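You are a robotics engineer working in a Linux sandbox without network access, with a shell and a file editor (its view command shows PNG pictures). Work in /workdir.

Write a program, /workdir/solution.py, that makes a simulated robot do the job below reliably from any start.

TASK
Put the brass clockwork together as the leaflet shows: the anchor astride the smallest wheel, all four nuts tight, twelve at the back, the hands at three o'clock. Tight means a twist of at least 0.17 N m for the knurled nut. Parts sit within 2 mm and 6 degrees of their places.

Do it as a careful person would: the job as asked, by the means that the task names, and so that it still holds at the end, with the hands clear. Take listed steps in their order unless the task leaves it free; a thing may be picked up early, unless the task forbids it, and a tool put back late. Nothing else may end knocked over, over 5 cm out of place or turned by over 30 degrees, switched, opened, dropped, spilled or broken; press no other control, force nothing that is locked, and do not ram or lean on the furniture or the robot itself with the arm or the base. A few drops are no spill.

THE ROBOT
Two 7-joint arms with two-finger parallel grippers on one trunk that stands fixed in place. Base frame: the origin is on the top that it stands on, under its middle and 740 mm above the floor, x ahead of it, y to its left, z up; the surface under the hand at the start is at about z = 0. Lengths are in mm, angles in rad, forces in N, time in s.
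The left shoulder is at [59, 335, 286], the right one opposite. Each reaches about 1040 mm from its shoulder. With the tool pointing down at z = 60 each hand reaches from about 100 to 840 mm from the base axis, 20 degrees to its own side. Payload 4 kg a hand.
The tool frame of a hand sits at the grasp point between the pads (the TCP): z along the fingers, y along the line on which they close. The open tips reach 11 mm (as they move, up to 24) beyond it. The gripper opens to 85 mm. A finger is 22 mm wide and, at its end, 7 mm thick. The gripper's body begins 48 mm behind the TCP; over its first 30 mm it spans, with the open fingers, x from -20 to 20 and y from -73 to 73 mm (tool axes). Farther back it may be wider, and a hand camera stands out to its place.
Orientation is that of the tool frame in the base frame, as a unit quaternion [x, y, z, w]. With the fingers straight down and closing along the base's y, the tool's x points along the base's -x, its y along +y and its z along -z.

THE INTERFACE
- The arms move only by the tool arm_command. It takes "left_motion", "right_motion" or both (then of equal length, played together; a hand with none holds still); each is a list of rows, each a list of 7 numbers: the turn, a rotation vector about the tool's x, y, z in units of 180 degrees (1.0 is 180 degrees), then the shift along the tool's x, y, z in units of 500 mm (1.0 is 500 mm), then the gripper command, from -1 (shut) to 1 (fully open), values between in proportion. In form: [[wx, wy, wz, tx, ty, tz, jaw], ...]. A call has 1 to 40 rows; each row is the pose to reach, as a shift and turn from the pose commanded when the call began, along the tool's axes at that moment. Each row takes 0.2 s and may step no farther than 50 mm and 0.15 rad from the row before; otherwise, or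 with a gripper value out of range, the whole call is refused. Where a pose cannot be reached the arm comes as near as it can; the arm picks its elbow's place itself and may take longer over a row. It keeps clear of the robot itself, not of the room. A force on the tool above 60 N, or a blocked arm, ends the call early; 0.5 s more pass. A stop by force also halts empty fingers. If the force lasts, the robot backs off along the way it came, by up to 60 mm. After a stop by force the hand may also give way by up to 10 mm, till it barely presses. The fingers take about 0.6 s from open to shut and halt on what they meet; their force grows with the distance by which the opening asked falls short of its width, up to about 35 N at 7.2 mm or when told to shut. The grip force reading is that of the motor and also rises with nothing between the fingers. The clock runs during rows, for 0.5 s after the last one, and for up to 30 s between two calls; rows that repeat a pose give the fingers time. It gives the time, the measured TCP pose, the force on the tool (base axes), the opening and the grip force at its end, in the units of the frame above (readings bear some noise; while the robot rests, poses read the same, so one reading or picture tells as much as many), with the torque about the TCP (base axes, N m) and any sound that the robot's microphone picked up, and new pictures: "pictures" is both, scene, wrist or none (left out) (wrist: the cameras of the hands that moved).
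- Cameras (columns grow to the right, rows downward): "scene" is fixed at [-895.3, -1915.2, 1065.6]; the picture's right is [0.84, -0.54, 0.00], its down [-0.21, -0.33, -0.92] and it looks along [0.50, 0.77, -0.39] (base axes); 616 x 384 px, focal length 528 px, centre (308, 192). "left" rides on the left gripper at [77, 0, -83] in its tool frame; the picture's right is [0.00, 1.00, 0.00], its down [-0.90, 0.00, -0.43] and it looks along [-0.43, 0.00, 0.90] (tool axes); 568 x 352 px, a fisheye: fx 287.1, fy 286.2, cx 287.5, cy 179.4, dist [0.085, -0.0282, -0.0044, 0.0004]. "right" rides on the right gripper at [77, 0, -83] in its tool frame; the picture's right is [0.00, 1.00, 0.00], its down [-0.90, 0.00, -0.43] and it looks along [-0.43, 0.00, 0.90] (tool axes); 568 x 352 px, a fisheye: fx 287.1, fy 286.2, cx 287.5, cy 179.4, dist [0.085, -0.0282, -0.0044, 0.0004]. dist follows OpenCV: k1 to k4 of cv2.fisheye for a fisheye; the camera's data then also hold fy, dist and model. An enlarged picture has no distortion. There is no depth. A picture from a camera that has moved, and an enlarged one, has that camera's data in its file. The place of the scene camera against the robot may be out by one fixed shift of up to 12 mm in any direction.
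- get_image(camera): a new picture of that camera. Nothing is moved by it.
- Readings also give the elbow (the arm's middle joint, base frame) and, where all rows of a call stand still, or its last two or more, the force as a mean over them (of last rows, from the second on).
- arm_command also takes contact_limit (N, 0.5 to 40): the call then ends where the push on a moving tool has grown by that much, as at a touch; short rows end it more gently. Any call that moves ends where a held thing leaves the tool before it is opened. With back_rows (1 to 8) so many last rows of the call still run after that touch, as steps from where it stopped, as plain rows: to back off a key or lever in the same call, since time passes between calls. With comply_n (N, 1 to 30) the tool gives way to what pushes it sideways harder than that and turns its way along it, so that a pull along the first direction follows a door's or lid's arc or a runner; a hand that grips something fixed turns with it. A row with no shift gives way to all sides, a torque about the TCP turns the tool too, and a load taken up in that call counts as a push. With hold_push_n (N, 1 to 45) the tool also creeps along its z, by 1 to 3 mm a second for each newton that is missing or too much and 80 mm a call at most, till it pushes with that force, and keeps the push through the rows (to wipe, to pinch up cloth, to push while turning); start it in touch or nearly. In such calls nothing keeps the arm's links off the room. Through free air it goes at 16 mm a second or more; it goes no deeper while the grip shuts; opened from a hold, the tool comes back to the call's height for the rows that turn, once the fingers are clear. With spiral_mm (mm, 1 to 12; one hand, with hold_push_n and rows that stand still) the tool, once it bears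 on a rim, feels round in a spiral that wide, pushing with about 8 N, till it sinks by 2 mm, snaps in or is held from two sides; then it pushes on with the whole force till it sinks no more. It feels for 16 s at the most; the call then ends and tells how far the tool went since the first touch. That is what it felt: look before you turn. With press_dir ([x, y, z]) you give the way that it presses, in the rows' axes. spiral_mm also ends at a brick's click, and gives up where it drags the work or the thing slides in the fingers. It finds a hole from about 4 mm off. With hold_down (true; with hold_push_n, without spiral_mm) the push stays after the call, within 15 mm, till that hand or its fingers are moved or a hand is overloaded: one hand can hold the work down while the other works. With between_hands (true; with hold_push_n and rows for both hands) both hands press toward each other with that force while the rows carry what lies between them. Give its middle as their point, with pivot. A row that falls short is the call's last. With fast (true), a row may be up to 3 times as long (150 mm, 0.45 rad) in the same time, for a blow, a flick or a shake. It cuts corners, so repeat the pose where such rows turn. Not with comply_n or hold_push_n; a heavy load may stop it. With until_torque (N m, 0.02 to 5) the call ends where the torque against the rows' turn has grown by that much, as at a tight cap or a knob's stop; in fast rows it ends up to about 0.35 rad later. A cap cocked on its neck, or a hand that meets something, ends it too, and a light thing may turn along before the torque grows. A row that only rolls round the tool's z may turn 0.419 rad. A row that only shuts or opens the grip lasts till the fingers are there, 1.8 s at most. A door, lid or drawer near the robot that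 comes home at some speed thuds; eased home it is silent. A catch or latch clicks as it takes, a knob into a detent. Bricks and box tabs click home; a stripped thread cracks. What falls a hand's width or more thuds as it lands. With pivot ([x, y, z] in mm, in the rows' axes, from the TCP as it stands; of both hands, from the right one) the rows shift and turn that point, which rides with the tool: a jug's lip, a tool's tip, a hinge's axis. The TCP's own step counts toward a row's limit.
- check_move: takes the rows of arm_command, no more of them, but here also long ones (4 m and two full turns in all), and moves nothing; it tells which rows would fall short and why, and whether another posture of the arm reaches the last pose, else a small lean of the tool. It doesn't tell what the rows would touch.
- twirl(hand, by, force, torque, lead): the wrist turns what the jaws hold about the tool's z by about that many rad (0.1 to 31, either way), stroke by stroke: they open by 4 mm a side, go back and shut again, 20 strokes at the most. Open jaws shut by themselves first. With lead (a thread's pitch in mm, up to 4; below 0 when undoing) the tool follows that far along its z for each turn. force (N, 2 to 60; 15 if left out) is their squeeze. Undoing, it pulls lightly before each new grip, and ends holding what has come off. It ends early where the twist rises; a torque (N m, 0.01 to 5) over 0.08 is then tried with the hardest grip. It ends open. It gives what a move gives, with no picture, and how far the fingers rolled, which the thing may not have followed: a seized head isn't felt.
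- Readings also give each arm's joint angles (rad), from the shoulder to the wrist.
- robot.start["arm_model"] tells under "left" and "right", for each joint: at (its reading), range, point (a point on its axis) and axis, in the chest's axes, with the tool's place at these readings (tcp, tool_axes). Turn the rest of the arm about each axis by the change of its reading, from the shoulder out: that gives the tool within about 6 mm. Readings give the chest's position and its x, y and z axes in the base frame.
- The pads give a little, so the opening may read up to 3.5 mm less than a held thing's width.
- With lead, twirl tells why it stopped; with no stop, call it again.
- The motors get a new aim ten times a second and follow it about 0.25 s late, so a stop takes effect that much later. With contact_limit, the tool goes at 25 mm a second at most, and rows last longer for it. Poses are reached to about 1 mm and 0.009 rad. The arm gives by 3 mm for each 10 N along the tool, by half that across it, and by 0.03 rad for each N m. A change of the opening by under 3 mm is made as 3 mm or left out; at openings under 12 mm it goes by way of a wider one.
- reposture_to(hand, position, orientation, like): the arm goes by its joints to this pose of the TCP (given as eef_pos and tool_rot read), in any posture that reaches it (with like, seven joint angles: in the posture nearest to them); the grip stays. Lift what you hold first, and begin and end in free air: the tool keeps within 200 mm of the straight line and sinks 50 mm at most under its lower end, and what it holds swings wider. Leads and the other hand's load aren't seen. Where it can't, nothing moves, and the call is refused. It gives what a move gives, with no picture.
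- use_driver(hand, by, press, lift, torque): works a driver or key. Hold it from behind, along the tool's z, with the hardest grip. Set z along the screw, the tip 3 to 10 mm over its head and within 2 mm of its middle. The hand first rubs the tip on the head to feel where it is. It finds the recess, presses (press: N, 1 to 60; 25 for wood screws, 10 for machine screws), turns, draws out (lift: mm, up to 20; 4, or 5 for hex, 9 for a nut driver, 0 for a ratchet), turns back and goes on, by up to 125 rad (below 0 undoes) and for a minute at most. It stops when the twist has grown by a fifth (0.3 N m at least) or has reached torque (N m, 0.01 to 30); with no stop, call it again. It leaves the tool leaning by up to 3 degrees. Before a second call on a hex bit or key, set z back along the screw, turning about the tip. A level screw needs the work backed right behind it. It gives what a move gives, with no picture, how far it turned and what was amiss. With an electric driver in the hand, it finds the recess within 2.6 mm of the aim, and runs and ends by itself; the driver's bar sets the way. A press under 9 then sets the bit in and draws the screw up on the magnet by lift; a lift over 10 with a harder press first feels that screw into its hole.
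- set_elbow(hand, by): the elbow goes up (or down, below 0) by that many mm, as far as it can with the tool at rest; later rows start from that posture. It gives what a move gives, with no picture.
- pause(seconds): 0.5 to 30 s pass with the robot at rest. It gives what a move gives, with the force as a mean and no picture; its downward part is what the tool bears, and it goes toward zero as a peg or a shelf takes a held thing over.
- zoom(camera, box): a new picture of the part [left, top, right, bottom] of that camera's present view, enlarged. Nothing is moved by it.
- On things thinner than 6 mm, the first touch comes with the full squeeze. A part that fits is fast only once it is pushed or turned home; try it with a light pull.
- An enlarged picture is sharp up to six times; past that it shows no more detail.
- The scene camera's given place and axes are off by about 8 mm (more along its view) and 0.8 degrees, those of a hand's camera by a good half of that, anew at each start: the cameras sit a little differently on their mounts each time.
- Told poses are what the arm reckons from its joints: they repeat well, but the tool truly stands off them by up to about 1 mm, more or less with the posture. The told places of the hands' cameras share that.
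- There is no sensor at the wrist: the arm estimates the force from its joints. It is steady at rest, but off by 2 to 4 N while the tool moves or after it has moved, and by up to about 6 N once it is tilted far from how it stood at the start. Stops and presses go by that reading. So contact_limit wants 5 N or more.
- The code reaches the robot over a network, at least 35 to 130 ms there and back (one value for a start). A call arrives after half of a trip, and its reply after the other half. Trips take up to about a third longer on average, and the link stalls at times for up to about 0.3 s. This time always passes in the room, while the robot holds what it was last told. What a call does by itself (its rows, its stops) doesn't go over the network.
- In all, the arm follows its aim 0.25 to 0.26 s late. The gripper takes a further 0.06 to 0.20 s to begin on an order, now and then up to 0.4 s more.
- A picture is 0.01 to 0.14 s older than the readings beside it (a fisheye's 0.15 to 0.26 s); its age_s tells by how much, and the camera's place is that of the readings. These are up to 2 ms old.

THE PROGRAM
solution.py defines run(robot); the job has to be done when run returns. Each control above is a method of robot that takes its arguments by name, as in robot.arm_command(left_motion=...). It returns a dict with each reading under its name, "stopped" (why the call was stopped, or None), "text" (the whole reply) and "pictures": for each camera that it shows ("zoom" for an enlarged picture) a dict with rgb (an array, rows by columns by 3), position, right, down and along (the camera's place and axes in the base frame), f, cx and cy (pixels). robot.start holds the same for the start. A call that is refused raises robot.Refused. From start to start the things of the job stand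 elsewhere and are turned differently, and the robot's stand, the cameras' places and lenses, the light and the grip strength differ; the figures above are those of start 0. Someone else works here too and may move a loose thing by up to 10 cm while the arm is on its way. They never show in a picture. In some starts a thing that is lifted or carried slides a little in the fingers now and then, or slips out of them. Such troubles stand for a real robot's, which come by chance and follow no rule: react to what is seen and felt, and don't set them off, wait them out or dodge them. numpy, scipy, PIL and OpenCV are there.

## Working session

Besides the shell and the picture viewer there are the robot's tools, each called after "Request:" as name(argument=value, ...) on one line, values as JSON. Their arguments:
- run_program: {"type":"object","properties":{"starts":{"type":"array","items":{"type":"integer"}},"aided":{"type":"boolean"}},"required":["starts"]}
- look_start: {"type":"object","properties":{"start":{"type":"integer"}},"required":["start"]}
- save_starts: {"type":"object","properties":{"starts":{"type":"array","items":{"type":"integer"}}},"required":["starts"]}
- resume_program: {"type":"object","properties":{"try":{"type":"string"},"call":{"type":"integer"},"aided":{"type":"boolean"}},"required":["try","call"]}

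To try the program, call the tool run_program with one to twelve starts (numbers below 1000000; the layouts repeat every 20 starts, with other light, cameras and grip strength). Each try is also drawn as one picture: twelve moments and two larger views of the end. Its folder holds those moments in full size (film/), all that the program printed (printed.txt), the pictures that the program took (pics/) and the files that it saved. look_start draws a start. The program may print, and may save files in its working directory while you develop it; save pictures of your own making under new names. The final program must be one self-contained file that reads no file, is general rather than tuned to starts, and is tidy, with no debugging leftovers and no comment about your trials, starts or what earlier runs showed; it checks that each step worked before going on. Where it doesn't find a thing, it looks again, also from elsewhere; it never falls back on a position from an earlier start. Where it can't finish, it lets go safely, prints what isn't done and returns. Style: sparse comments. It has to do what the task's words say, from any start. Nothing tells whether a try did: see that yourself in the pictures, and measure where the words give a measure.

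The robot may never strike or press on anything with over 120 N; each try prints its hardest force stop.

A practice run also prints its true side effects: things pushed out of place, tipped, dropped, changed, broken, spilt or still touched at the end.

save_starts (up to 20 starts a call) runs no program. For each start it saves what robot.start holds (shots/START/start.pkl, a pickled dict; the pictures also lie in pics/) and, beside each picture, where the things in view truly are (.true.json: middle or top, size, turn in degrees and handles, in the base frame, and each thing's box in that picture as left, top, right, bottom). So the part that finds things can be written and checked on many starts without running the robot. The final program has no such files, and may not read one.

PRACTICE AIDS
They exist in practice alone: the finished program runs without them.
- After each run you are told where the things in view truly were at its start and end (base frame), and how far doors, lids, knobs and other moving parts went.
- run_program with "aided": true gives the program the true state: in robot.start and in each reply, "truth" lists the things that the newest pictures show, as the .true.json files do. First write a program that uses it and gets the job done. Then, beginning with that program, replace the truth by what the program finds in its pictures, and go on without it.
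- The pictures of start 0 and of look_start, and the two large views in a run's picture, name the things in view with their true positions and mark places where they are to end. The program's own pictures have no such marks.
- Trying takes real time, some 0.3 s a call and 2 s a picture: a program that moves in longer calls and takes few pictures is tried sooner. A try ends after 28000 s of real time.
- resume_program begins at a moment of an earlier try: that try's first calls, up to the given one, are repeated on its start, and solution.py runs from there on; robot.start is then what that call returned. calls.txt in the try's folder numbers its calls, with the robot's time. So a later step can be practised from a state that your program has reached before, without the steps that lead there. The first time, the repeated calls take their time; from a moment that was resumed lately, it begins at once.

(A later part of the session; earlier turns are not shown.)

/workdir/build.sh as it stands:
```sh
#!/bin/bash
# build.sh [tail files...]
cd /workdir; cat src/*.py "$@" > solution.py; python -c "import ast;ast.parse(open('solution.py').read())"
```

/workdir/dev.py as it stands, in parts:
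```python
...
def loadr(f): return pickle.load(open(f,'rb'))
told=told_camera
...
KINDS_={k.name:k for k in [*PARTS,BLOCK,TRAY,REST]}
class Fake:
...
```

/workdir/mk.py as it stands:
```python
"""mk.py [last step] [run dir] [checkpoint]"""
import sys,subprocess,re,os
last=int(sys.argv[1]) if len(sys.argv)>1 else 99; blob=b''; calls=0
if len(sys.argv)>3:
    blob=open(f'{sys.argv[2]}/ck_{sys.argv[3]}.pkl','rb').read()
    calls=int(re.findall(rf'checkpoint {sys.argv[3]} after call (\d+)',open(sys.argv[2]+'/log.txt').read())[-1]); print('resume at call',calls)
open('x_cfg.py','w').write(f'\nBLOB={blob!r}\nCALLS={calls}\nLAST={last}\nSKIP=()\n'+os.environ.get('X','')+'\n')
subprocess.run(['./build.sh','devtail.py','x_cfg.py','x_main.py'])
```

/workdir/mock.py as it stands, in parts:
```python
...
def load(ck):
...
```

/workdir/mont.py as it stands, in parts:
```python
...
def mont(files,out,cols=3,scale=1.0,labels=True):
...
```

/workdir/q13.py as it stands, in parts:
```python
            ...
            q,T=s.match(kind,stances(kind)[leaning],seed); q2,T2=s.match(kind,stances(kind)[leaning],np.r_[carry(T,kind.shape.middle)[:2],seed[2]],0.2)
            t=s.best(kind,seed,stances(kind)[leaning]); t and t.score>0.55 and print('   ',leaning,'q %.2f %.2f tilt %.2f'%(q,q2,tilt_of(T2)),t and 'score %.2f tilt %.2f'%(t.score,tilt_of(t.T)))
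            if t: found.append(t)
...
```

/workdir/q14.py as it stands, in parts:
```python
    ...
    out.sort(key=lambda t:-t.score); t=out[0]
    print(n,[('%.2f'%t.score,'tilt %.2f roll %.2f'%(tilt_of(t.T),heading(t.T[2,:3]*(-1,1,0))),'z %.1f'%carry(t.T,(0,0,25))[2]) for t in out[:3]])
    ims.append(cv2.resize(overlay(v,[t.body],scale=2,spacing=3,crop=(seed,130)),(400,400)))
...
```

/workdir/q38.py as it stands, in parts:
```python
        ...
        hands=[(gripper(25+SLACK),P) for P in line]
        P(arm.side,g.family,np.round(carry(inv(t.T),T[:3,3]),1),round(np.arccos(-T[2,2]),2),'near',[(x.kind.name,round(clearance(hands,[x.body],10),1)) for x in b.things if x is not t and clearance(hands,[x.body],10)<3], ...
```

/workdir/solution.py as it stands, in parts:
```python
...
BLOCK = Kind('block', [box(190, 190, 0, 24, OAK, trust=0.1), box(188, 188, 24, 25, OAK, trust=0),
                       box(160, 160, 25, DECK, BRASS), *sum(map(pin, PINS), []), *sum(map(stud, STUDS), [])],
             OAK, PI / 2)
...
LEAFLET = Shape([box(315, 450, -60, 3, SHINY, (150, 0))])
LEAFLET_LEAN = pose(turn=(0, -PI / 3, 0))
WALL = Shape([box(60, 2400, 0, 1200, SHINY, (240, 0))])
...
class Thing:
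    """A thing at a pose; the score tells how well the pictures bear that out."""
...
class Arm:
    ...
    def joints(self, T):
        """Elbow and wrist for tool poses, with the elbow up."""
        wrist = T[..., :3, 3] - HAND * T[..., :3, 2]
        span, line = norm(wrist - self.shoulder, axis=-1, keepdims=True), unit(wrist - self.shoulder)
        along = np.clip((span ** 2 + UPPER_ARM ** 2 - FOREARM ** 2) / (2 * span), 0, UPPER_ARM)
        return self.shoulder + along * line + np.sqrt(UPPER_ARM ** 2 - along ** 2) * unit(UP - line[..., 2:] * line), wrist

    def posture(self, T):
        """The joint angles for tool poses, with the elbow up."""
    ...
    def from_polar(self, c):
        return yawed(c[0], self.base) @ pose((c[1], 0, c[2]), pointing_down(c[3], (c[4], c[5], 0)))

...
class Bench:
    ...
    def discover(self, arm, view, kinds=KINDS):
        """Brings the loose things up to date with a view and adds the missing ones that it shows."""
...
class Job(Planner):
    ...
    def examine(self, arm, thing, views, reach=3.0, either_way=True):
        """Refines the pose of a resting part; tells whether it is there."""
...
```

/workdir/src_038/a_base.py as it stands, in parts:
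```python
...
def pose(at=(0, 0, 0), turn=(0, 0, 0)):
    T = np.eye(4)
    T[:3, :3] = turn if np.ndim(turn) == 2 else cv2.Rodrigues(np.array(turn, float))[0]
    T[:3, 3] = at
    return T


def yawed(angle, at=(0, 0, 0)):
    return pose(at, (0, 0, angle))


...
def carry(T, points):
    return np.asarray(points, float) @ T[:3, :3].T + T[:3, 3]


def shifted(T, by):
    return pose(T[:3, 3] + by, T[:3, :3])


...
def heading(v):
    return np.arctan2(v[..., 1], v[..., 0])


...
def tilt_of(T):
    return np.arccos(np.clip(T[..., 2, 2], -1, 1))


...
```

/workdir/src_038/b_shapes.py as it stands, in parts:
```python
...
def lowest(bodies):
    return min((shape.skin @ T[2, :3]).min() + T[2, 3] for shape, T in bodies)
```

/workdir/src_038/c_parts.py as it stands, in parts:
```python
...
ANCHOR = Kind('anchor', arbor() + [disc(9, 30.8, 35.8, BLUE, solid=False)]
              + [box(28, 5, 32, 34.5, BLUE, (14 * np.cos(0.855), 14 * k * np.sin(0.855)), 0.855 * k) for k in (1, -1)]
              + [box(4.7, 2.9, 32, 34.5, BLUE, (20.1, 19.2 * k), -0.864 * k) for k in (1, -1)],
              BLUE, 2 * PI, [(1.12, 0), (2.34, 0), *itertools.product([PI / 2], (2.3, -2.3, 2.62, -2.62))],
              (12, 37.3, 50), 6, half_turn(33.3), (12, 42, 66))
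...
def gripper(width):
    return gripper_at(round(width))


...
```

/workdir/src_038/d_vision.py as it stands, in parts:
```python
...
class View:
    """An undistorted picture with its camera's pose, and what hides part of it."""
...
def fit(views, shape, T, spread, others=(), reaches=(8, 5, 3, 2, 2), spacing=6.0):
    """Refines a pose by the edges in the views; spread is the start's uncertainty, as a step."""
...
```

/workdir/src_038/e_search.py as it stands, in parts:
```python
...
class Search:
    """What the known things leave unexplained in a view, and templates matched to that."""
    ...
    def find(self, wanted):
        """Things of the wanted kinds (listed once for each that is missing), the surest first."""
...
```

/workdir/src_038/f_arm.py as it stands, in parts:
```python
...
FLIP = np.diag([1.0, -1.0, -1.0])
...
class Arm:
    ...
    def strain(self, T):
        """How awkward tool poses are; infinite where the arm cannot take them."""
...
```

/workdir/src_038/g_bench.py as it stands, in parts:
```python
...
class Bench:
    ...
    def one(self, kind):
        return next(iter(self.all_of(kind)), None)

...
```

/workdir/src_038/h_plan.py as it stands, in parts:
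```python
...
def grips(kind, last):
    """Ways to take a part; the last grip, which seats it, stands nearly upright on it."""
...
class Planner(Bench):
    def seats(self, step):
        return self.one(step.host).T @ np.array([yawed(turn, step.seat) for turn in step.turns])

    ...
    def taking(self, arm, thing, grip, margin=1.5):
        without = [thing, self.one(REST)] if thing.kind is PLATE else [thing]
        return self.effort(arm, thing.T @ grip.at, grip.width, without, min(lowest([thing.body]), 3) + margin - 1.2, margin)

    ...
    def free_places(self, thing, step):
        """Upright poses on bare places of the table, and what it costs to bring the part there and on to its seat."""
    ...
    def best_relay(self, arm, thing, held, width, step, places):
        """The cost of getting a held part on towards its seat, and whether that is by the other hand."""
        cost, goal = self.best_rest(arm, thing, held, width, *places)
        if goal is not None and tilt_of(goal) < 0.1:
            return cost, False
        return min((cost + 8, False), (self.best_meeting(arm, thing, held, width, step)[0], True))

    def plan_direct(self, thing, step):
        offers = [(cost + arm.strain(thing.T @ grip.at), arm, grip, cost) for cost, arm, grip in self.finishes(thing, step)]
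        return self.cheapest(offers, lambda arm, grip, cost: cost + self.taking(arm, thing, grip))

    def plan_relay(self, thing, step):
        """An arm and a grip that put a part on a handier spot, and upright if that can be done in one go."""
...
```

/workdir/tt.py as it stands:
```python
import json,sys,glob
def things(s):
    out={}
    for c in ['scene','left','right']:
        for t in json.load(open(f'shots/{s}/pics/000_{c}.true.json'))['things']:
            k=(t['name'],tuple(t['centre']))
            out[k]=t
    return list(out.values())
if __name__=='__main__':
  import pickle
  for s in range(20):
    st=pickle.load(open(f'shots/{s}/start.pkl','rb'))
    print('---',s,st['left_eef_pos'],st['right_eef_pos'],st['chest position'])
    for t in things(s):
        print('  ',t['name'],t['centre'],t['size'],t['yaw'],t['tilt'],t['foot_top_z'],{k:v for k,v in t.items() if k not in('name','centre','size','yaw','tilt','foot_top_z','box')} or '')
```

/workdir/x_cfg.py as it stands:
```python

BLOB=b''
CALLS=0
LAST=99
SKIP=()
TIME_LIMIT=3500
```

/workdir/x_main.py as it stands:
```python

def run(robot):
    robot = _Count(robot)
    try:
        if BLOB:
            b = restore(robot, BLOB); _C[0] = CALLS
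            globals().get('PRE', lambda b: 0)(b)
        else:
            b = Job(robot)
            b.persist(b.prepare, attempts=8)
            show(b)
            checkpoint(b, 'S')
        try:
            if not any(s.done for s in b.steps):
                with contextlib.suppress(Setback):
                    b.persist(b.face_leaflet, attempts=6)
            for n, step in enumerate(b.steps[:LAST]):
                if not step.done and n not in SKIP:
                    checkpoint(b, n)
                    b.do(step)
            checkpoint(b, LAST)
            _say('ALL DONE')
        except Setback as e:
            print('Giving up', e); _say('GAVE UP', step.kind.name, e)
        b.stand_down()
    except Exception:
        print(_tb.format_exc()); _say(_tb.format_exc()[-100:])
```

View /workdir/runs/038_start197/film.png

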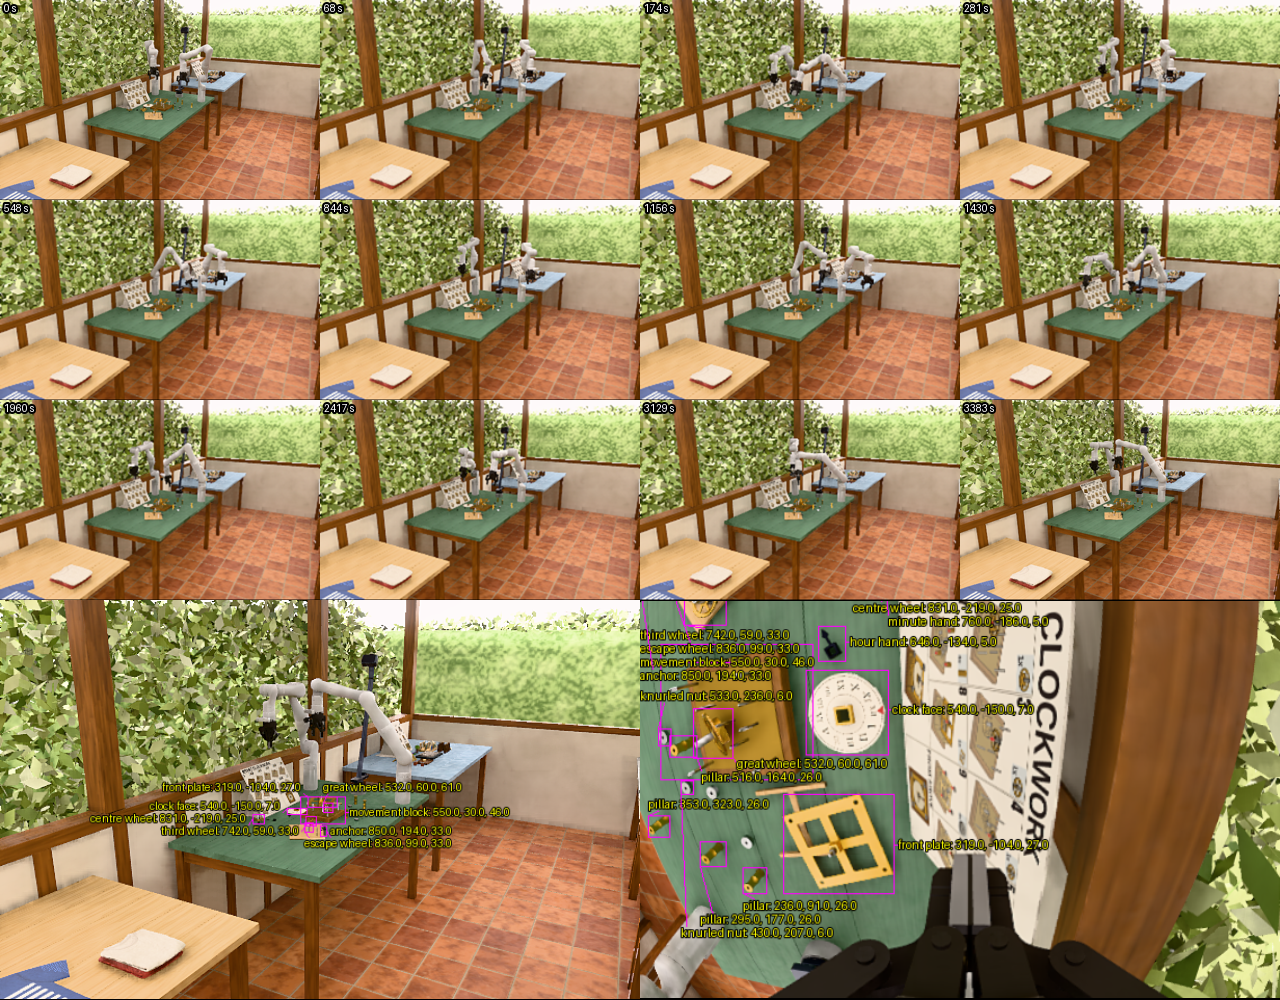

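```bash
cd /workdir && awk '$2>120 && $2<260' runs/038_start197/calls.txt | tr '\n' ';' | cut -c1-2500; echo; ls runs/038_start197/pics | head -100 | tr '\n' ' '; cat mont.py; cat runs/038_start197/pics/$(ls runs/038_start197/pics | grep json | sed -n 20p)
```

```text
44 120.3 s zoom;45 122.5 s arm_command;46 122.5 s zoom;47 124.5 s arm_command;48 126.9 s arm_command;49 128.7 s arm_command;50 130.3 s arm_command;51 131.9 s arm_command;52 134.2 s reposture_to;53 136.6 s arm_command;54 136.7 s zoom;55 137.2 s zoom;56 137.5 s zoom;57 138.8 s arm_command;58 141.9 s reposture_to;59 144.3 s arm_command;60 144.3 s zoom;61 148.2 s reposture_to;62 148.3 s zoom;63 151.6 s arm_command;64 151.7 s zoom;65 154.9 s reposture_to;66 154.9 s zoom;67 158.9 s arm_command;68 159.0 s zoom;69 162.7 s arm_command;70 162.8 s zoom;71 166.0 s arm_command;72 166.1 s zoom;73 169.7 s arm_command;74 169.7 s zoom;75 174.5 s arm_command;76 174.6 s zoom;77 180.1 s reposture_to;78 182.7 s reposture_to;79 182.7 s zoom;80 188.0 s reposture_to;81 191.5 s reposture_to;82 194.1 s arm_command;83 194.2 s zoom;84 197.2 s reposture_to;85 199.5 s reposture_to;86 202.8 s reposture_to;87 206.1 s reposture_to;88 206.4 s zoom;89 209.4 s arm_command;90 213.0 s reposture_to;91 213.1 s zoom;92 216.6 s reposture_to;93 219.5 s reposture_to;94 222.2 s reposture_to;95 222.3 s zoom;96 225.4 s reposture_to;97 227.8 s reposture_to;98 227.9 s zoom;99 231.0 s reposture_to;100 231.1 s zoom;101 234.3 s arm_command;102 234.4 s zoom;103 237.7 s arm_command;104 237.8 s zoom;105 241.2 s reposture_to;106 241.3 s zoom;107 244.4 s arm_command;108 244.5 s zoom;109 248.0 s reposture_to;110 248.1 s zoom;111 252.0 s reposture_to;112 255.1 s reposture_to;113 255.2 s zoom;114 259.7 s reposture_to;

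000_left.json 000_left.png 000_right.json 000_right.png 000_scene.json 000_scene.png 001_zoom.json 001_zoom.png 002_zoom.json 002_zoom.png 003_zoom.json 003_zoom.png 004_zoom.json 004_zoom.png 010_zoom.json 010_zoom.png 013_zoom.json 013_zoom.png 016_zoom.json 016_zoom.png 018_zoom.json 018_zoom.png 021_zoom.json 021_zoom.png 023_zoom.json 023_zoom.png 029_zoom.json 029_zoom.png 031_zoom.json 031_zoom.png 034_zoom.json 034_zoom.png 036_zoom.json 036_zoom.png 039_zoom.json 039_zoom.png 041_zoom.json 041_zoom.png 044_zoom.json 044_zoom.png 047_zoom.json 047_zoom.png 050_zoom.json 050_zoom.png 053_zoom.json 053_zoom.png 057_zoom.json 057_zoom.png 058_zoom.json 058_zoom.png 060_zoom.json 060_zoom.png 070_zoom.json 070_zoom.png 071_zoom.json 071_zoom.png 072_zoom.json 072_zoom.png 077_zoom.json 077_zoom.png 079_zoom.json 079_zoom.png 082_zoom.json 082_zoom.png 084_zoom.json 084_zoom.png 086_zoom.json 086_zoom.png 089_zoom.json 089_zoom.png 091_zoom.json 091_zoom.png 093_zoom.json 093_zoom.png 096_zoom.json 096_zoom.png 099_zoom.json 099_zoom.png 1001_zoom.json 1001_zoom.png 1003_zoom.json 1003_zoom.png 1005_zoom.json 1005_zoom.png 1007_zoom.json 1007_zoom.png 1009_zoom.json 1009_zoom.png 1011_zoom.json 1011_zoom.png 1013_zoom.json 1013_zoom.png 1016_zoom.json 1016_zoom.png 1021_zoom.json 1021_zoom.png 1025_zoom.json 1025_zoom.png 1029_zoom.json 1029_zoom.png import sys,cv2,numpy as np
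def mont(files,out,cols=3,scale=1.0,labels=True):
    ims=[cv2.imread(f) if isinstance(f,str) else f for f in files]
    ims=[cv2.resize(i,None,fx=scale,fy=scale,interpolation=cv2.INTER_CUBIC if scale>1 else cv2.INTER_AREA) for i in ims]
    h=max(i.shape[0] for i in ims); w=max(i.shape[1] for i in ims)
    rows=(len(ims)+cols-1)//cols
    M=np.zeros((rows*h,cols*w,3),np.uint8)
    for k,i in enumerate(ims):
        r,c=divmod(k,cols); M[r*h:r*h+i.shape[0],c*w:c*w+i.shape[1]]=i
        if labels and isinstance(files[k],str):
            cv2.putText(M,files[k][-28:],(c*w+3,r*h+12),0,0.4,(0,0,255),1)
    cv2.imwrite(out,M)
if __name__=='__main__':
    mont(sys.argv[4:],sys.argv[1],int(sys.argv[2]),float(sys.argv[3]))
{"position": [521.4, 102.2, 420.5], "right": [-0.4373, -0.8993, -0.0047], "down": [-0.8113, 0.3923, 0.4335], "along": [-0.3881, 0.1934, -0.9011], "f": 426.4, "cx": 281.1, "cy": 414.2, "age_s": 0.181}
```

```bash
cd /workdir && P=runs/038_start197/pics; python - <<'E'
import cv2,numpy as np
from mont import mont
P='runs/038_start197/pics/'
ims=[]
for n in ('058','060','070','071','072','077'):
    im=cv2.imread(P+n+'_zoom.png'); s=420/max(im.shape[:2]); im=cv2.resize(im,None,fx=s,fy=s,interpolation=cv2.INTER_AREA); cv2.putText(im,n,(3,14),0,0.5,(0,0,255),1); ims.append(im)
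mont(ims,'v/a.png',3)
E
```

```text
(no output)
```

View /workdir/v/a.png

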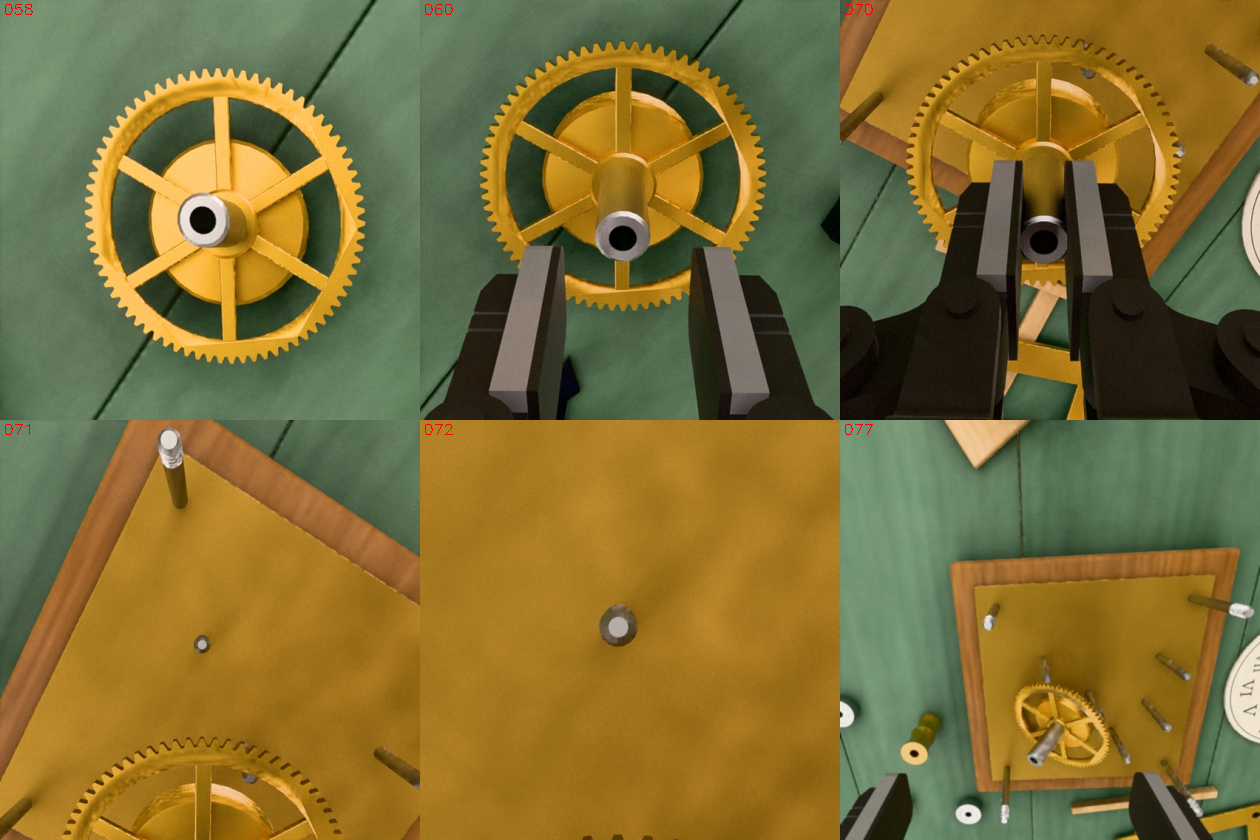

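```bash
cd /workdir && python - <<'E'
import cv2,numpy as np,glob
from mont import mont
fs=sorted(glob.glob('runs/038_start185/pics/*_zoom.png'))
print(len(fs),[f[-12:-9] for f in fs[-45:]])
ims=[]
for f in [fs[k] for k in (-32,-31,-30,-29,-28,-27,-2,-1)]:
    im=cv2.imread(f); s=340/max(im.shape[:2]); im=cv2.resize(im,None,fx=s,fy=s,interpolation=cv2.INTER_AREA); cv2.putText(im,f[-12:-9],(3,14),0,0.5,(0,0,255),1); ims.append(im)
mont(ims,'v/a.png',4)
E
tail -75 runs/038_start185/calls.txt | tr '\n' ';'
```

```text
93 ['160', '167', '168', '170', '177', '188', '189', '192', '202', '203', '204', '213', '216', '218', '221', '222', '224', '233', '236', '238', '239', '241', '242', '244', '245', '248', '249', '251', '252', '254', '255', '257', '258', '260', '261', '263', '264', '267', '268', '270', '271', '273', '274', '276', '277']
168 370.5 s arm_command;169 373.9 s reposture_to;170 373.9 s zoom;171 374.3 s zoom;172 374.4 s zoom;173 376.1 s arm_command;174 377.6 s arm_command;175 378.9 s arm_command;176 380.3 s arm_command;177 385.2 s arm_command;178 386.9 s arm_command;179 388.5 s arm_command;180 388.5 s zoom;181 391.0 s arm_command;182 393.8 s arm_command;183 393.9 s zoom;184 397.6 s reposture_to;185 397.6 s zoom;186 400.8 s arm_command;187 400.8 s zoom;188 401.1 s zoom;189 403.1 s arm_command;190 403.2 s zoom;191 405.0 s arm_command;192 406.9 s arm_command;193 408.7 s arm_command;194 410.3 s arm_command;195 413.1 s reposture_to;196 415.6 s reposture_to;197 418.5 s reposture_to;198 421.5 s arm_command;199 421.5 s zoom;200 425.0 s arm_command;201 425.1 s zoom;202 429.9 s reposture_to;203 429.9 s zoom;204 430.1 s zoom;205 439.7 s reposture_to;206 439.8 s zoom;207 440.0 s zoom;208 443.9 s arm_command;209 444.0 s zoom;210 444.2 s zoom;211 450.7 s reposture_to;212 450.8 s zoom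;213 451.0 s zoom;214 454.3 s arm_command;215 454.4 s zoom;216 454.6 s zoom;217 461.1 s reposture_to;218 461.1 s zoom;219 461.3 s zoom;220 465.1 s arm_command;221 465.2 s zoom;222 465.4 s zoom;223 469.3 s arm_command;224 469.3 s zoom;225 469.6 s zoom;226 472.9 s arm_command;227 473.0 s zoom;228 473.2 s zoom;229 476.6 s arm_command;230 476.6 s zoom;231 476.8 s zoom;232 482.0 s reposture_to;233 482.1 s zoom;234 482.3 s zoom;235 487.5 s reposture_to;236 487.6 s zoom;237 487.8 s zoom;238 493.0 s reposture_to;239 493.0 s zoom;240 493.3 s zoom;241 496.9 s arm_command;242 498.4 s arm_command;
```

View /workdir/v/a.png

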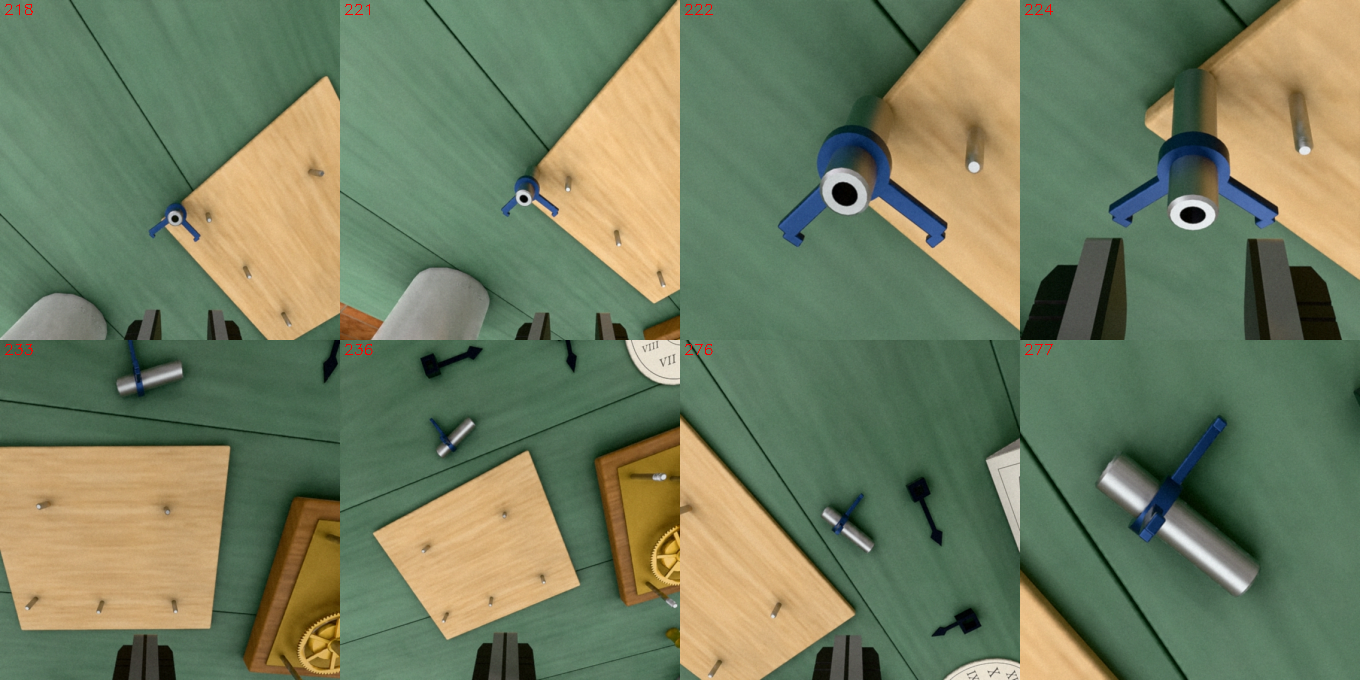

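```bash
cd /workdir && cat mock.py | head -120
```

```text
"""kinematic mock with perfect vision: mock.py ck.pkl [slip rate] [seed]"""
from dev import *
import dev, sys, time, traceback
LOG=[]
def quiet(*a): LOG.append(' '.join(map(str,a)))
dev.print=quiet
def put(arm,T):
    R=arm.readings; s=arm.side
    R[s+'_eef_pos']=T[:3,3].copy(); R[s+'_tool_rot']=Rotation.from_matrix(T[:3,:3]).as_quat()
    R[s+'_joint angles']=arm.posture(T); R[s+'_elbow']=arm.joints(T)[0]
def call(self,name,**a):
    R=self.readings; s=self.side; reply={'stopped':None,'fingers rolled':16}
    if name=='arm_command':
        rows=a[s+'_motion']; start=self.tool
        P=[start@pose(np.array(r[3:6])*500,np.array(r[:3])*PI) for r in rows]
        for T in P:
            sp=norm(self.joints(T)[1]-self.shoulder)
            if not 235<sp<731: quiet('!! out of reach',s,round(sp),self.polar(T)); break
        put(self,P[-1]); w=(rows[-1][6]+1)*42.5
        R[s+'_grip_width']=w if w>1 else getattr(self,'mock_width',0)
        R['time']+=0.2*len(rows)+0.5
    elif name=='reposture_to':
        j=np.array(R[s+'_joint angles']); put(self,pose(a['position'],Rotation.from_quat(a['orientation']).as_matrix()))
        R['time']+=1+3*np.abs(j-R[s+'_joint angles']).max()
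    elif name=='twirl': reply['stopped']='torque asked for'
    if self.load:
        self.load.T=self.tool@self.load_in_tool
        if self.empty: raise Slip('slip')
    return reply
Arm.call=call
Arm.look=lambda *a:None
def stance_list(kind):
    if kind in WHEELS:
        lv=kind.flip[2,3]/2-1.5; R=kind.radius
        lean=np.arctan2(lv,R-6) if kind is not WHEELS[0] else 0
        return [0,lean,lean,PI-np.arctan2(47-lv,R-6),PI]
    return {ANCHOR:[0,PI/2,PI/2,PI/2,1.12,2.34],PILLAR:[0,PI/2,PI/2],NUT:[0,PI,PI/2],HOUR:[0,0,PI],MINUTE:[0,0,PI]}.get(kind,[0])
class Mock(Job):
    rate=0; limbo=None
    def land(self,thing,tilt,spread):
        k=thing.kind; c=thing.middle*(1,1,0)
        for n in range(400):
            T=yawed(self.rnd.uniform(0,7))@pose(turn=(0,tilt,0))@yawed(self.rnd.uniform(0,7) if k is not ANCHOR else self.rnd.choice([2.3,-2.3,2.62,-2.62]) if tilt==PI/2 else 0)
            p=c+self.rnd.normal(0,spread+n/4,3)*(1,1,0)
            T=shifted(T,p-carry(T,k.shape.middle)*(1,1,0)+(min(8,self.ground(p))+0.3-lowest([(k.shape,T)]))*UP)
            if self.on_table(p)>40 and clearance([(k.shape,T)],self.bodies(thing)+self.fixed(),1)>0.1: break
        t=Thing(k,T); t.oriented=True; self.limbo.append(t); quiet('landed',k.name,t.middle.round(),'tilt %.2f'%tilt)
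    def discover(self,arm,view,kinds=None):
        self.things+=self.limbo; self.limbo=[]
    def sight_work(self,*a): pass
    def examine(self,arm,thing,views,reach=3,either_way=0): thing.oriented=True; thing.score=1; return True
    def gauge(self,arm): return True
    def sight_load(self,a,b): return True
    def sight_seat(self,arm,step): return np.eye(4)
    def sight_block(self,arm): return True
    def lower(self,arm,goal,marks,force=6):
        h=6.4 if arm.load and arm.load.kind is NUT and goal[2,3]>60 else 0
        if not arm.load and force==5: h=-4.5
        arm.move(shifted(goal,h*UP)); return h
    def close_on(self,arm,thing,grip,back):
        arm.mock_width=grip.width-1
        ok=super().close_on(arm,thing,grip,back)
        if self.other(arm).load: quiet('handed over',thing.kind.name,thing.middle.round())
        elif ok and thing.kind is not BLOCK and self.rnd.random()<self.rate:
            self.withdraw(arm,30); self.land(thing,self.rnd.choice(stance_list(thing.kind)),30); arm.readings[arm.side+'_grip_width']=0; raise Slip('slip')
        return ok
    def let_go(self,arm,thing):
        super().let_go(arm,thing)
        if tilt_of(thing.T)>0.1:
            quiet('tipped at %.2f'%tilt_of(thing.T))
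            k=thing.kind; self.land(thing,stance_list(k)[1] if k in WHEELS+[ANCHOR,PILLAR] else 0 if tilt_of(thing.T)<1.15 else PI/2,8)
def load(ck):
    n=int(os.path.dirname(ck).split('start')[-1].split('_')[0]); d=loadr(ck)
    b=Mock(Fake(n)); b.limbo=[]
    for name,T,seated,oriented in d['things']:
        t=Thing(KINDS_[name],T); t.seated,t.oriented=seated,True; b.things.append(t)
    for k in b.wanted([k for k in KINDS if k in PARTS]):
        t=[t for t in tt.things(n%20) if k.name in t['name']][0]; T=yawed(np.radians(t['yaw']))
        if t['tilt']>80: T=yawed(-2.77+PI/2+PI)@pose(turn=(0,PI/2,0))@yawed(-2.62)
        b.things.append(Thing(k,shifted(T,t['centre']-carry(T,k.shape.middle))))
    for t in b.things:
        if t.kind is TRAY and n==76: t.T=yawed(0.07,(300,-15,0))
        if t.kind is TRAY and n==77: t.T=yawed(2.15,(836,87,0))
    b.outline=d['outline']; b.wall=[(LEAFLET,d['wall']@LEAFLET_LEAN),(WALL,d['wall'])]
    for a in b.arms: put(a,a.tool)
    b.home=b.one(BLOCK).middle
    return b
def play(ck,rate=0,seed=0):
    b=load(ck); b.rate=rate; b.rnd=np.random.default_rng(seed); LOG.clear(); t0=time.time(); end='done'; step=None
    try:
        with contextlib.suppress(Setback): b.persist(b.face_leaflet,attempts=2)
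        for n,step in enumerate(b.steps):
            quiet('==',n); b.persist(b.assemble,step,attempts=8)
            if step.kind is NUT: step.screwed=30; b.persist(b.tighten,step,attempts=2)
            step.done=True
    except Setback as e: end='FAILED '+step.kind.name
    except Exception: end=traceback.format_exc()
    b.stand_down()
    return b,end,time.time()-t0
if __name__=='__main__':
    rate=float(os.environ.get('RATE',0)); seed=int(os.environ.get('SEED',0))
    for ck in sys.argv[1:]:
        b,end,t=play(ck,rate,seed)
        print('##',ck,end,'cpu %.0f sim %.0f'%(t,b.readings['time']),'relays',sum('last False' in l for l in LOG),flush=True)
        last=None; n=''
        for l in LOG:
            if l.startswith('=='): n=l
            if os.environ.get('V') or (l.startswith(('Setback','!!','View','tipped','handed')) and 'slip' not in l and l!=last): print('   ',n if 'n' in dir() else '',l[:130])
            if l.startswith(('Setback','View')): last=l
```

```bash
cd /workdir && cat > q40.py <<'E'
from mock import *
import builtins, json
P=builtins.print
def view_of(run,n):
    p=json.load(open(f'runs/{run}/pics/{n:03d}_zoom.json')); p['rgb']=cv2.imread(f'runs/{run}/pics/{n:03d}_zoom.png')[:,:,::-1].copy()
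    return View(p,told(p))
if __name__=='__main__':
    b=load('cks/start105/ck_S.pkl')
    for k in range(4):
        s=b.steps[k]; t=b.one(s.kind); t.T=b.seats(s)[0]; t.seated=True; s.part=t
    an=b.one(ANCHOR); b.things.remove(an)
    for n in (276,277,274,271):
        v=view_of('038_start185',n)
        f=Search(v,[],lambda p:0,lambda p:100).find([ANCHOR])
        for t in f:
            x=fit([v],ANCHOR.shape,t.T,(4,4,4,.08,.08,.1),[],(5,3,2.5,2.5)); t.T=x.T
            P(n,t.middle,'score %.2f share %.2f tilt %.2f'%(t.score,x.share,tilt_of(t.T)),'up in part',t.T[2,:3],'roll %.2f'%heading(t.T[2,:3]),'low %.1f'%lowest([t.body]),'axis z',carry(t.T,[(0,0,0),(0,0,50)])[:,2])
        if n==277: keep=f[0]
    pickle.dump(keep.T,open('/tmp/an.pkl','wb'))
    t=keep; t.T=shifted(t.T,(0,0,-lowest([t.body]))); b.things.append(t); step=b.steps[4]
    P(b.plan_direct(t,step)[0], b.plan_relay(t,step)[0])
    places=b.free_places(t,step); out=[]
    for arm in b.arms:
        for g in grips(ANCHOR,False):
            T=t.T@g.at
            if np.isfinite(arm.strain(T)) and lowest([(gripper(g.width),T)])>-3:
                c=b.taking(arm,t,g); out.append((c,lowest([(gripper(g.width),T)]),arm.strain(T)+g.cost,arm.side,g.family,tilt_of(g.held@pose(turn=FLIP)),np.arccos(-T[2,2]),T[2,1],arm,g))
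    P(len(out),sum(np.isfinite(o[0]) for o in out))
    for o in sorted(out,key=lambda o:(o[0],-o[1]))[:14]: P(np.round(o[:3],1),o[3:5],np.round(o[5:8],2),b.best_relay(o[8],t,o[9].held,12,step,places) if np.isfinite(o[0]) else '')
E
python q40.py
```

```text
276 [469.44 250.56   9.47] score 0.64 share 0.66 tilt 1.56 up in part [ 0.62 -0.78  0.01] roll -0.90 low -3.3 axis z [4.12 4.41]
277 [470.43 250.78   7.23] score 0.71 share 0.78 tilt 1.56 up in part [ 0.68 -0.74  0.01] roll -0.83 low -4.5 axis z [1.35 1.79]
274 [469.91 253.95   7.84] score 0.59 share 0.63 tilt 1.57 up in part [ 0.76 -0.65 -0.  ] roll -0.70 low -4.6 axis z [1.53 1.38]
271 [473.14 256.05   7.79] score 0.63 share 0.64 tilt 1.58 up in part [ 0.67 -0.74 -0.01] roll -0.84 low -3.9 axis z [2.41 1.97]
inf 10.949577052713684
449 83
[0.1 0.7 9.4] ('left', 359) [ 2.24  0.68 -0.05] (np.float64(2.868855233116147), True)
[0.1 0.8 8.9] ('left', 358) [ 2.24  0.68 -0.05] (np.float64(2.867574378226449), True)
[0.1 0.7 9.4] ('left', 383) [ 2.09  0.53 -0.05] (np.float64(2.82841229910402), True)
[0.1 0.8 8.7] ('left', 382) [ 2.09  0.53 -0.05] (np.float64(2.811274634243069), True)
[0.1 0.7 8.9] ('left', 407) [ 1.94  0.38 -0.05] (np.float64(2.722776148325418), True)
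[0.1 0.7 8.2] ('left', 406) [ 1.94  0.38 -0.05] (np.float64(2.6897227502940995), True)
[0.1 0.6 8.6] ('left', 432) [ 1.79  0.23 -0.05] (np.float64(2.6596754007085384), True)
[0.1 0.7 8.4] ('left', 431) [ 1.79  0.23 -0.05] (np.float64(2.633319910349356), True)
[0.1 0.7 8.4] ('left', 430) [ 1.79  0.23 -0.05] (np.float64(2.5982024224207625), True)
[0.2 0.6 8.6] ('left', 456) [ 1.64  0.09 -0.05] (np.float64(2.63755438611717), True)
[0.2 0.7 8.5] ('left', 455) [ 1.64  0.09 -0.05] (np.float64(2.5938576586019915), True)
[0.2 0.7 8.5] ('left', 454) [ 1.64  0.09 -0.05] (np.float64(2.5327058570519636), True)
[0.3 0.8 8.8] ('left', 480) [ 1.49  0.09 -0.05] (np.float64(2.4808069284786987), True)
[0.3 0.9 8.8] ('left', 479) [ 1.49  0.09 -0.05] (np.float64(2.4431671483610167), True)
```

```bash
cd /workdir && cat > q41.py <<'E'
from mock import *
import builtins
P=builtins.print
b=load('cks/start105/ck_S.pkl')
for k in range(4):
    s=b.steps[k]; t=b.one(s.kind); t.T=b.seats(s)[0]; t.seated=True; s.part=t
t=b.one(ANCHOR); T0=pickle.load(open('/tmp/an.pkl','rb')); step=b.steps[4]
for z in (0,-2,2):
  for d in np.arange(-0.12,0.13,0.03):
    T=T0@yawed(d); t.T=shifted(T,(0,0,z-lowest([(t.kind.shape,T)])))
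    P('z',z,'roll %.2f'%heading(t.T[2,:3]),'%.1f'%b.plan_relay(t,step)[0],end=' | ')
  P()
E
python q41.py
```

```text
z 0 roll -0.71 11.3 | z 0 roll -0.74 12.6 | z 0 roll -0.77 12.4 | z 0 roll -0.80 10.9 | z 0 roll -0.83 10.9 | z 0 roll -0.86 11.0 | z 0 roll -0.89 10.6 | z 0 roll -0.92 10.6 | z 0 roll -0.95 8.1 | 
z -2 roll -0.71 11.3 | z -2 roll -0.74 11.3 | z -2 roll -0.77 12.5 | z -2 roll -0.80 10.9 | z -2 roll -0.83 10.9 | z -2 roll -0.86 11.0 | z -2 roll -0.89 10.6 | z -2 roll -0.92 10.6 | z -2 roll -0.95 8.2 | 
z 2 roll -0.71 12.5 | z 2 roll -0.74 12.5 | z 2 roll -0.77 12.4 | z 2 roll -0.80 10.9 | z 2 roll -0.83 11.0 | z 2 roll -0.86 11.0 | z 2 roll -0.89 10.6 | z 2 roll -0.92 10.6 | z 2 roll -0.95 8.1 | 
```

```bash
cd /workdir && X="TIME_LIMIT=470" python mk.py 5 && tail -c 300 solution.py | head -3
```

```text
                    b.do(step)
            checkpoint(b, LAST)
```

Request:
run_program(starts=[185,197])

```text
start 185: the program ran to its end; ended at 422 s after 206 calls; force stops 0; side effects: none; picture: runs/039_start185/film.png
truly, at the start (base frame, mm): movement block middle [306.0, 14.0, 46.0], turned -90.0 degrees; great wheel middle [413.0, 206.0, 33.0], turned -166.0 degrees; centre wheel middle [347.0, 380.0, 33.0], turned 130.0 degrees; third wheel middle [131.0, 112.0, 25.0], turned 98.0 degrees; escape wheel middle [105.0, 218.0, 25.0], turned -138.0 degrees; anchor middle [250.0, 368.0, 33.0], turned -129.0 degrees; pillar middle [127.0, 40.0, 26.0], turned -48.0 degrees; pillar middle [499.0, -94.0, 26.0], turned 118.0 degrees; pillar middle [399.0, -114.0, 26.0], turned 114.0 degrees; pillar middle [231.0, -217.0, 26.0], turned 12.0 degrees; front plate middle [435.0, -238.0, 27.0], turned -93.0 degrees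; clock face middle [498.0, 0.0, 7.0], turned -92.0 degrees; hour hand middle [507.0, 113.0, 5.0], turned 91.0 degrees; minute hand middle [533.0, 223.0, 5.0], turned 177.0 degrees; knurled nut middle [135.0, -76.0, 6.0], turned 61.0 degrees; knurled nut middle [160.0, -177.0, 6.0], turned 38.0 degrees
truly, at the end (base frame, mm): movement block middle [306.0, 14.0, 46.0], turned -90.0 degrees; great wheel middle [271.0, 41.0, 53.0], turned -165.0 degrees; centre wheel middle [306.0, 13.0, 53.0], turned 76.0 degrees; third wheel middle [327.0, -19.0, 53.0], turned 75.0 degrees; escape wheel middle [350.0, 5.0, 53.0], turned -75.0 degrees; anchor middle [355.0, 34.0, 53.0], turned -99.0 degrees; pillar middle [127.0, 40.0, 26.0], turned -48.0 degrees; pillar middle [499.0, -94.0, 26.0], turned 118.0 degrees; pillar middle [399.0, -114.0, 26.0], turned 114.0 degrees; pillar middle [231.0, -217.0, 26.0], turned 12.0 degrees; front plate middle [435.0, -238.0, 27.0], turned -93.0 degrees; clock face middle [498.0, 0.0, 7.0], turned -92.0 degrees; hour hand middle [507.0, 113.0, 5.0], turned 91.0 degrees; minute hand middle [533.0, 223.0, 5.0], turned 177.0 degrees; knurled nut middle [135.0, -76.0, 6.0], turned 61.0 degrees; knurled nut middle [160.0, -177.0, 6.0], turned 38.0 degrees
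ALL DONE

start 197: the program ran to its end; ended at 426 s after 205 calls; force stops 0; side effects: none; picture: runs/039_start197/film.png
truly, at the start (base frame, mm): movement block middle [550.0, 30.0, 46.0], turned 180.0 degrees; great wheel middle [729.0, -98.0, 25.0], turned -84.0 degrees; centre wheel middle [831.0, -219.0, 25.0], turned 27.0 degrees; third wheel middle [742.0, 59.0, 33.0], turned 86.0 degrees; escape wheel middle [836.0, 99.0, 33.0], turned 62.0 degrees; anchor middle [850.0, 194.0, 33.0], turned -65.0 degrees; pillar middle [353.0, 323.0, 26.0], turned 78.0 degrees; pillar middle [236.0, 91.0, 26.0], turned 82.0 degrees; pillar middle [516.0, 164.0, 26.0], turned -136.0 degrees; pillar middle [295.0, 177.0, 26.0], turned 44.0 degrees; front plate middle [319.0, -104.0, 27.0], turned 106.0 degrees; clock face middle [540.0, -150.0, 7.0], turned -176.0 degrees; hour hand middle [646.0, -134.0, 5.0], turned -63.0 degrees; minute hand middle [760.0, -186.0, 5.0], turned -172.0 degrees; knurled nut middle [533.0, 236.0, 6.0], turned 72.0 degrees; knurled nut middle [430.0, 207.0, 6.0], turned -139.0 degrees
truly, at the end (base frame, mm): movement block middle [550.0, 30.0, 46.0], turned -180.0 degrees; great wheel middle [578.0, 65.0, 53.0], turned -90.0 degrees; centre wheel middle [550.0, 30.0, 53.0], turned 30.0 degrees; third wheel middle [517.0, 11.0, 53.0], turned 105.0 degrees; escape wheel middle [541.0, -13.0, 53.0], turned 30.0 degrees; anchor middle [569.0, -19.0, 53.0], turned 170.0 degrees; pillar middle [353.0, 323.0, 26.0], turned 78.0 degrees; pillar middle [236.0, 91.0, 26.0], turned 82.0 degrees; pillar middle [516.0, 164.0, 26.0], turned -136.0 degrees; pillar middle [295.0, 177.0, 26.0], turned 44.0 degrees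; front plate middle [319.0, -104.0, 27.0], turned 106.0 degrees; clock face middle [540.0, -150.0, 7.0], turned -176.0 degrees; hour hand middle [646.0, -134.0, 5.0], turned -63.0 degrees; minute hand middle [760.0, -186.0, 5.0], turned -172.0 degrees; knurled nut middle [533.0, 236.0, 6.0], turned 72.0 degrees; knurled nut middle [430.0, 207.0, 6.0], turned -139.0 degrees
ALL DONE
```

```bash
cd /workdir && cp final_038.py solution.py && ./sb 039 && cat > rp.py <<'E'
"""replays pictures of a final-build run with the belief of a dev checkpoint of the same start"""
from dev import *
import json
def bench(ck):
    n=int(os.path.dirname(ck).split('start')[-1].split('_')[0]); d=loadr(ck)
    b=Job(Fake(n))
    for (name,T,seated,oriented),sc in zip(d['things'],d['scores']):
        t=Thing(KINDS_[name],T,sc); t.seated,t.oriented=seated,oriented; b.things.append(t)
    for a,(m,g,w,l,H,c) in zip(b.arms,d['arms']): a.mount,a.gains,a.camera_in_tool=m,g,c
    for s,k in zip(b.steps,d['steps']): s.part=None if k is None else b.things[k]
    b.outline=d['outline']; b.wall=[(LEAFLET,d['wall']@LEAFLET_LEAN),(WALL,d['wall'])]; b.home=b.one(BLOCK).middle
    return b
def put(arm,T):
    R=arm.readings; s=arm.side
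    R[s+'_eef_pos']=T[:3,3].copy(); R[s+'_tool_rot']=Rotation.from_matrix(T[:3,:3]).as_quat()
    R[s+'_joint angles']=arm.posture(T); R[s+'_elbow']=arm.joints(T)[0]
def view_of(b,run,n,side):
    p=json.load(open(f'runs/{run}/pics/{n:03d}_zoom.json')); p['rgb']=cv2.imread(f'runs/{run}/pics/{n:03d}_zoom.png')[:,:,::-1].copy()
    arm=b.arms[side]
    return arm,View(p,told(p)@arm.mount,arm.gains)
E
cat > q42.py <<'E'
from rp import *
b=bench('runs/039_start185/ck_4.pkl'); b.things.remove(b.one(ANCHOR)); step=b.steps[4]
put(b.arms[1],b.arms[1].from_polar([-1,300,320,0,0,0]))
for n in (233,236,238,239,241,242,244,245,276,277):
    arm,v=view_of(b,'038_start185',n,0)
    if n in (239,242,245,277): print(b.examine(arm,b.one(ANCHOR),[v],5))
    else: b.discover(arm,v)
    t=b.one(ANCHOR)
    if t: print(n,t.middle,'score %.2f tilt %.2f'%(t.score,tilt_of(t.T)),'roll %.2f'%heading(t.T[2,:3]),'low %.1f'%lowest([t.body]),'axis z',carry(t.T,[(0,0,0),(0,0,50)])[:,2],'relay %.1f'%b.plan_relay(t,step)[0])
pickle.dump(t.T,open('/tmp/an2.pkl','wb'))
E
python q42.py
```

```text
## 039_start185  413.4   551 
## 039_start197  416.1   555 
 2   [] Viewpoint given up: no free way for the left arm
233 [475.32 252.76  11.8 ] score 0.61 tilt 1.55 roll -0.83 low -0.2 axis z [5.69 6.55] relay 10.9
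236 [475.14 252.91  12.02] score 0.71 tilt 1.58 roll -0.84 low 0.2 axis z [6.79 6.09] relay 10.9
238 [474.41 251.94  12.02] score 0.71 tilt 1.58 roll -0.84 low 0.2 axis z [6.79 6.09] relay 10.9
flip test 0.65 0.44
anchor: share 0.65 presence 0.72 tilt 1.573 moved [ -0.28   0.15  -1.41  11.99   0.67 -11.64]
True
239 [474.43 252.05  10.92] score 0.75 tilt 1.57 roll -0.84 low -0.6 axis z [5.38 5.26] relay 10.9
241 [474.3  252.18  10.92] score 0.75 tilt 1.57 roll -0.84 low -0.6 axis z [5.38 5.26] relay 10.9
anchor: share 0.73 presence 0.75 tilt 1.559 moved [-0.01  0.08 -0.32 14.31  3.67 -5.3 ]
True
242 [474.45 252.19  10.98] score 0.83 tilt 1.56 roll -0.84 low -0.8 axis z [5.07 5.68] relay 10.9
244 [474.45 252.02  10.98] score 0.83 tilt 1.56 roll -0.84 low -0.8 axis z [5.07 5.68] relay 10.9
anchor: share 0.73 presence 0.75 tilt 1.575 moved [  0.17   0.09  -0.29  -5.07 -34.07   7.6 ]
True
245 [474.23 252.12  10.47] score 0.83 tilt 1.57 roll -0.81 low -1.3 axis z [4.78 4.58] relay 10.9
276 [474.15 251.77  10.47] score 0.83 tilt 1.57 roll -0.81 low -1.3 axis z [4.78 4.58] relay 10.9
anchor: share 0.77 presence 0.74 tilt 1.562 moved [ -0.3    0.17  -0.43   4.35  25.07 -12.3 ]
True
277 [474.31 251.95  10.21] score 0.87 tilt 1.56 roll -0.83 low -1.5 axis z [4.34 4.77] relay 10.9
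```

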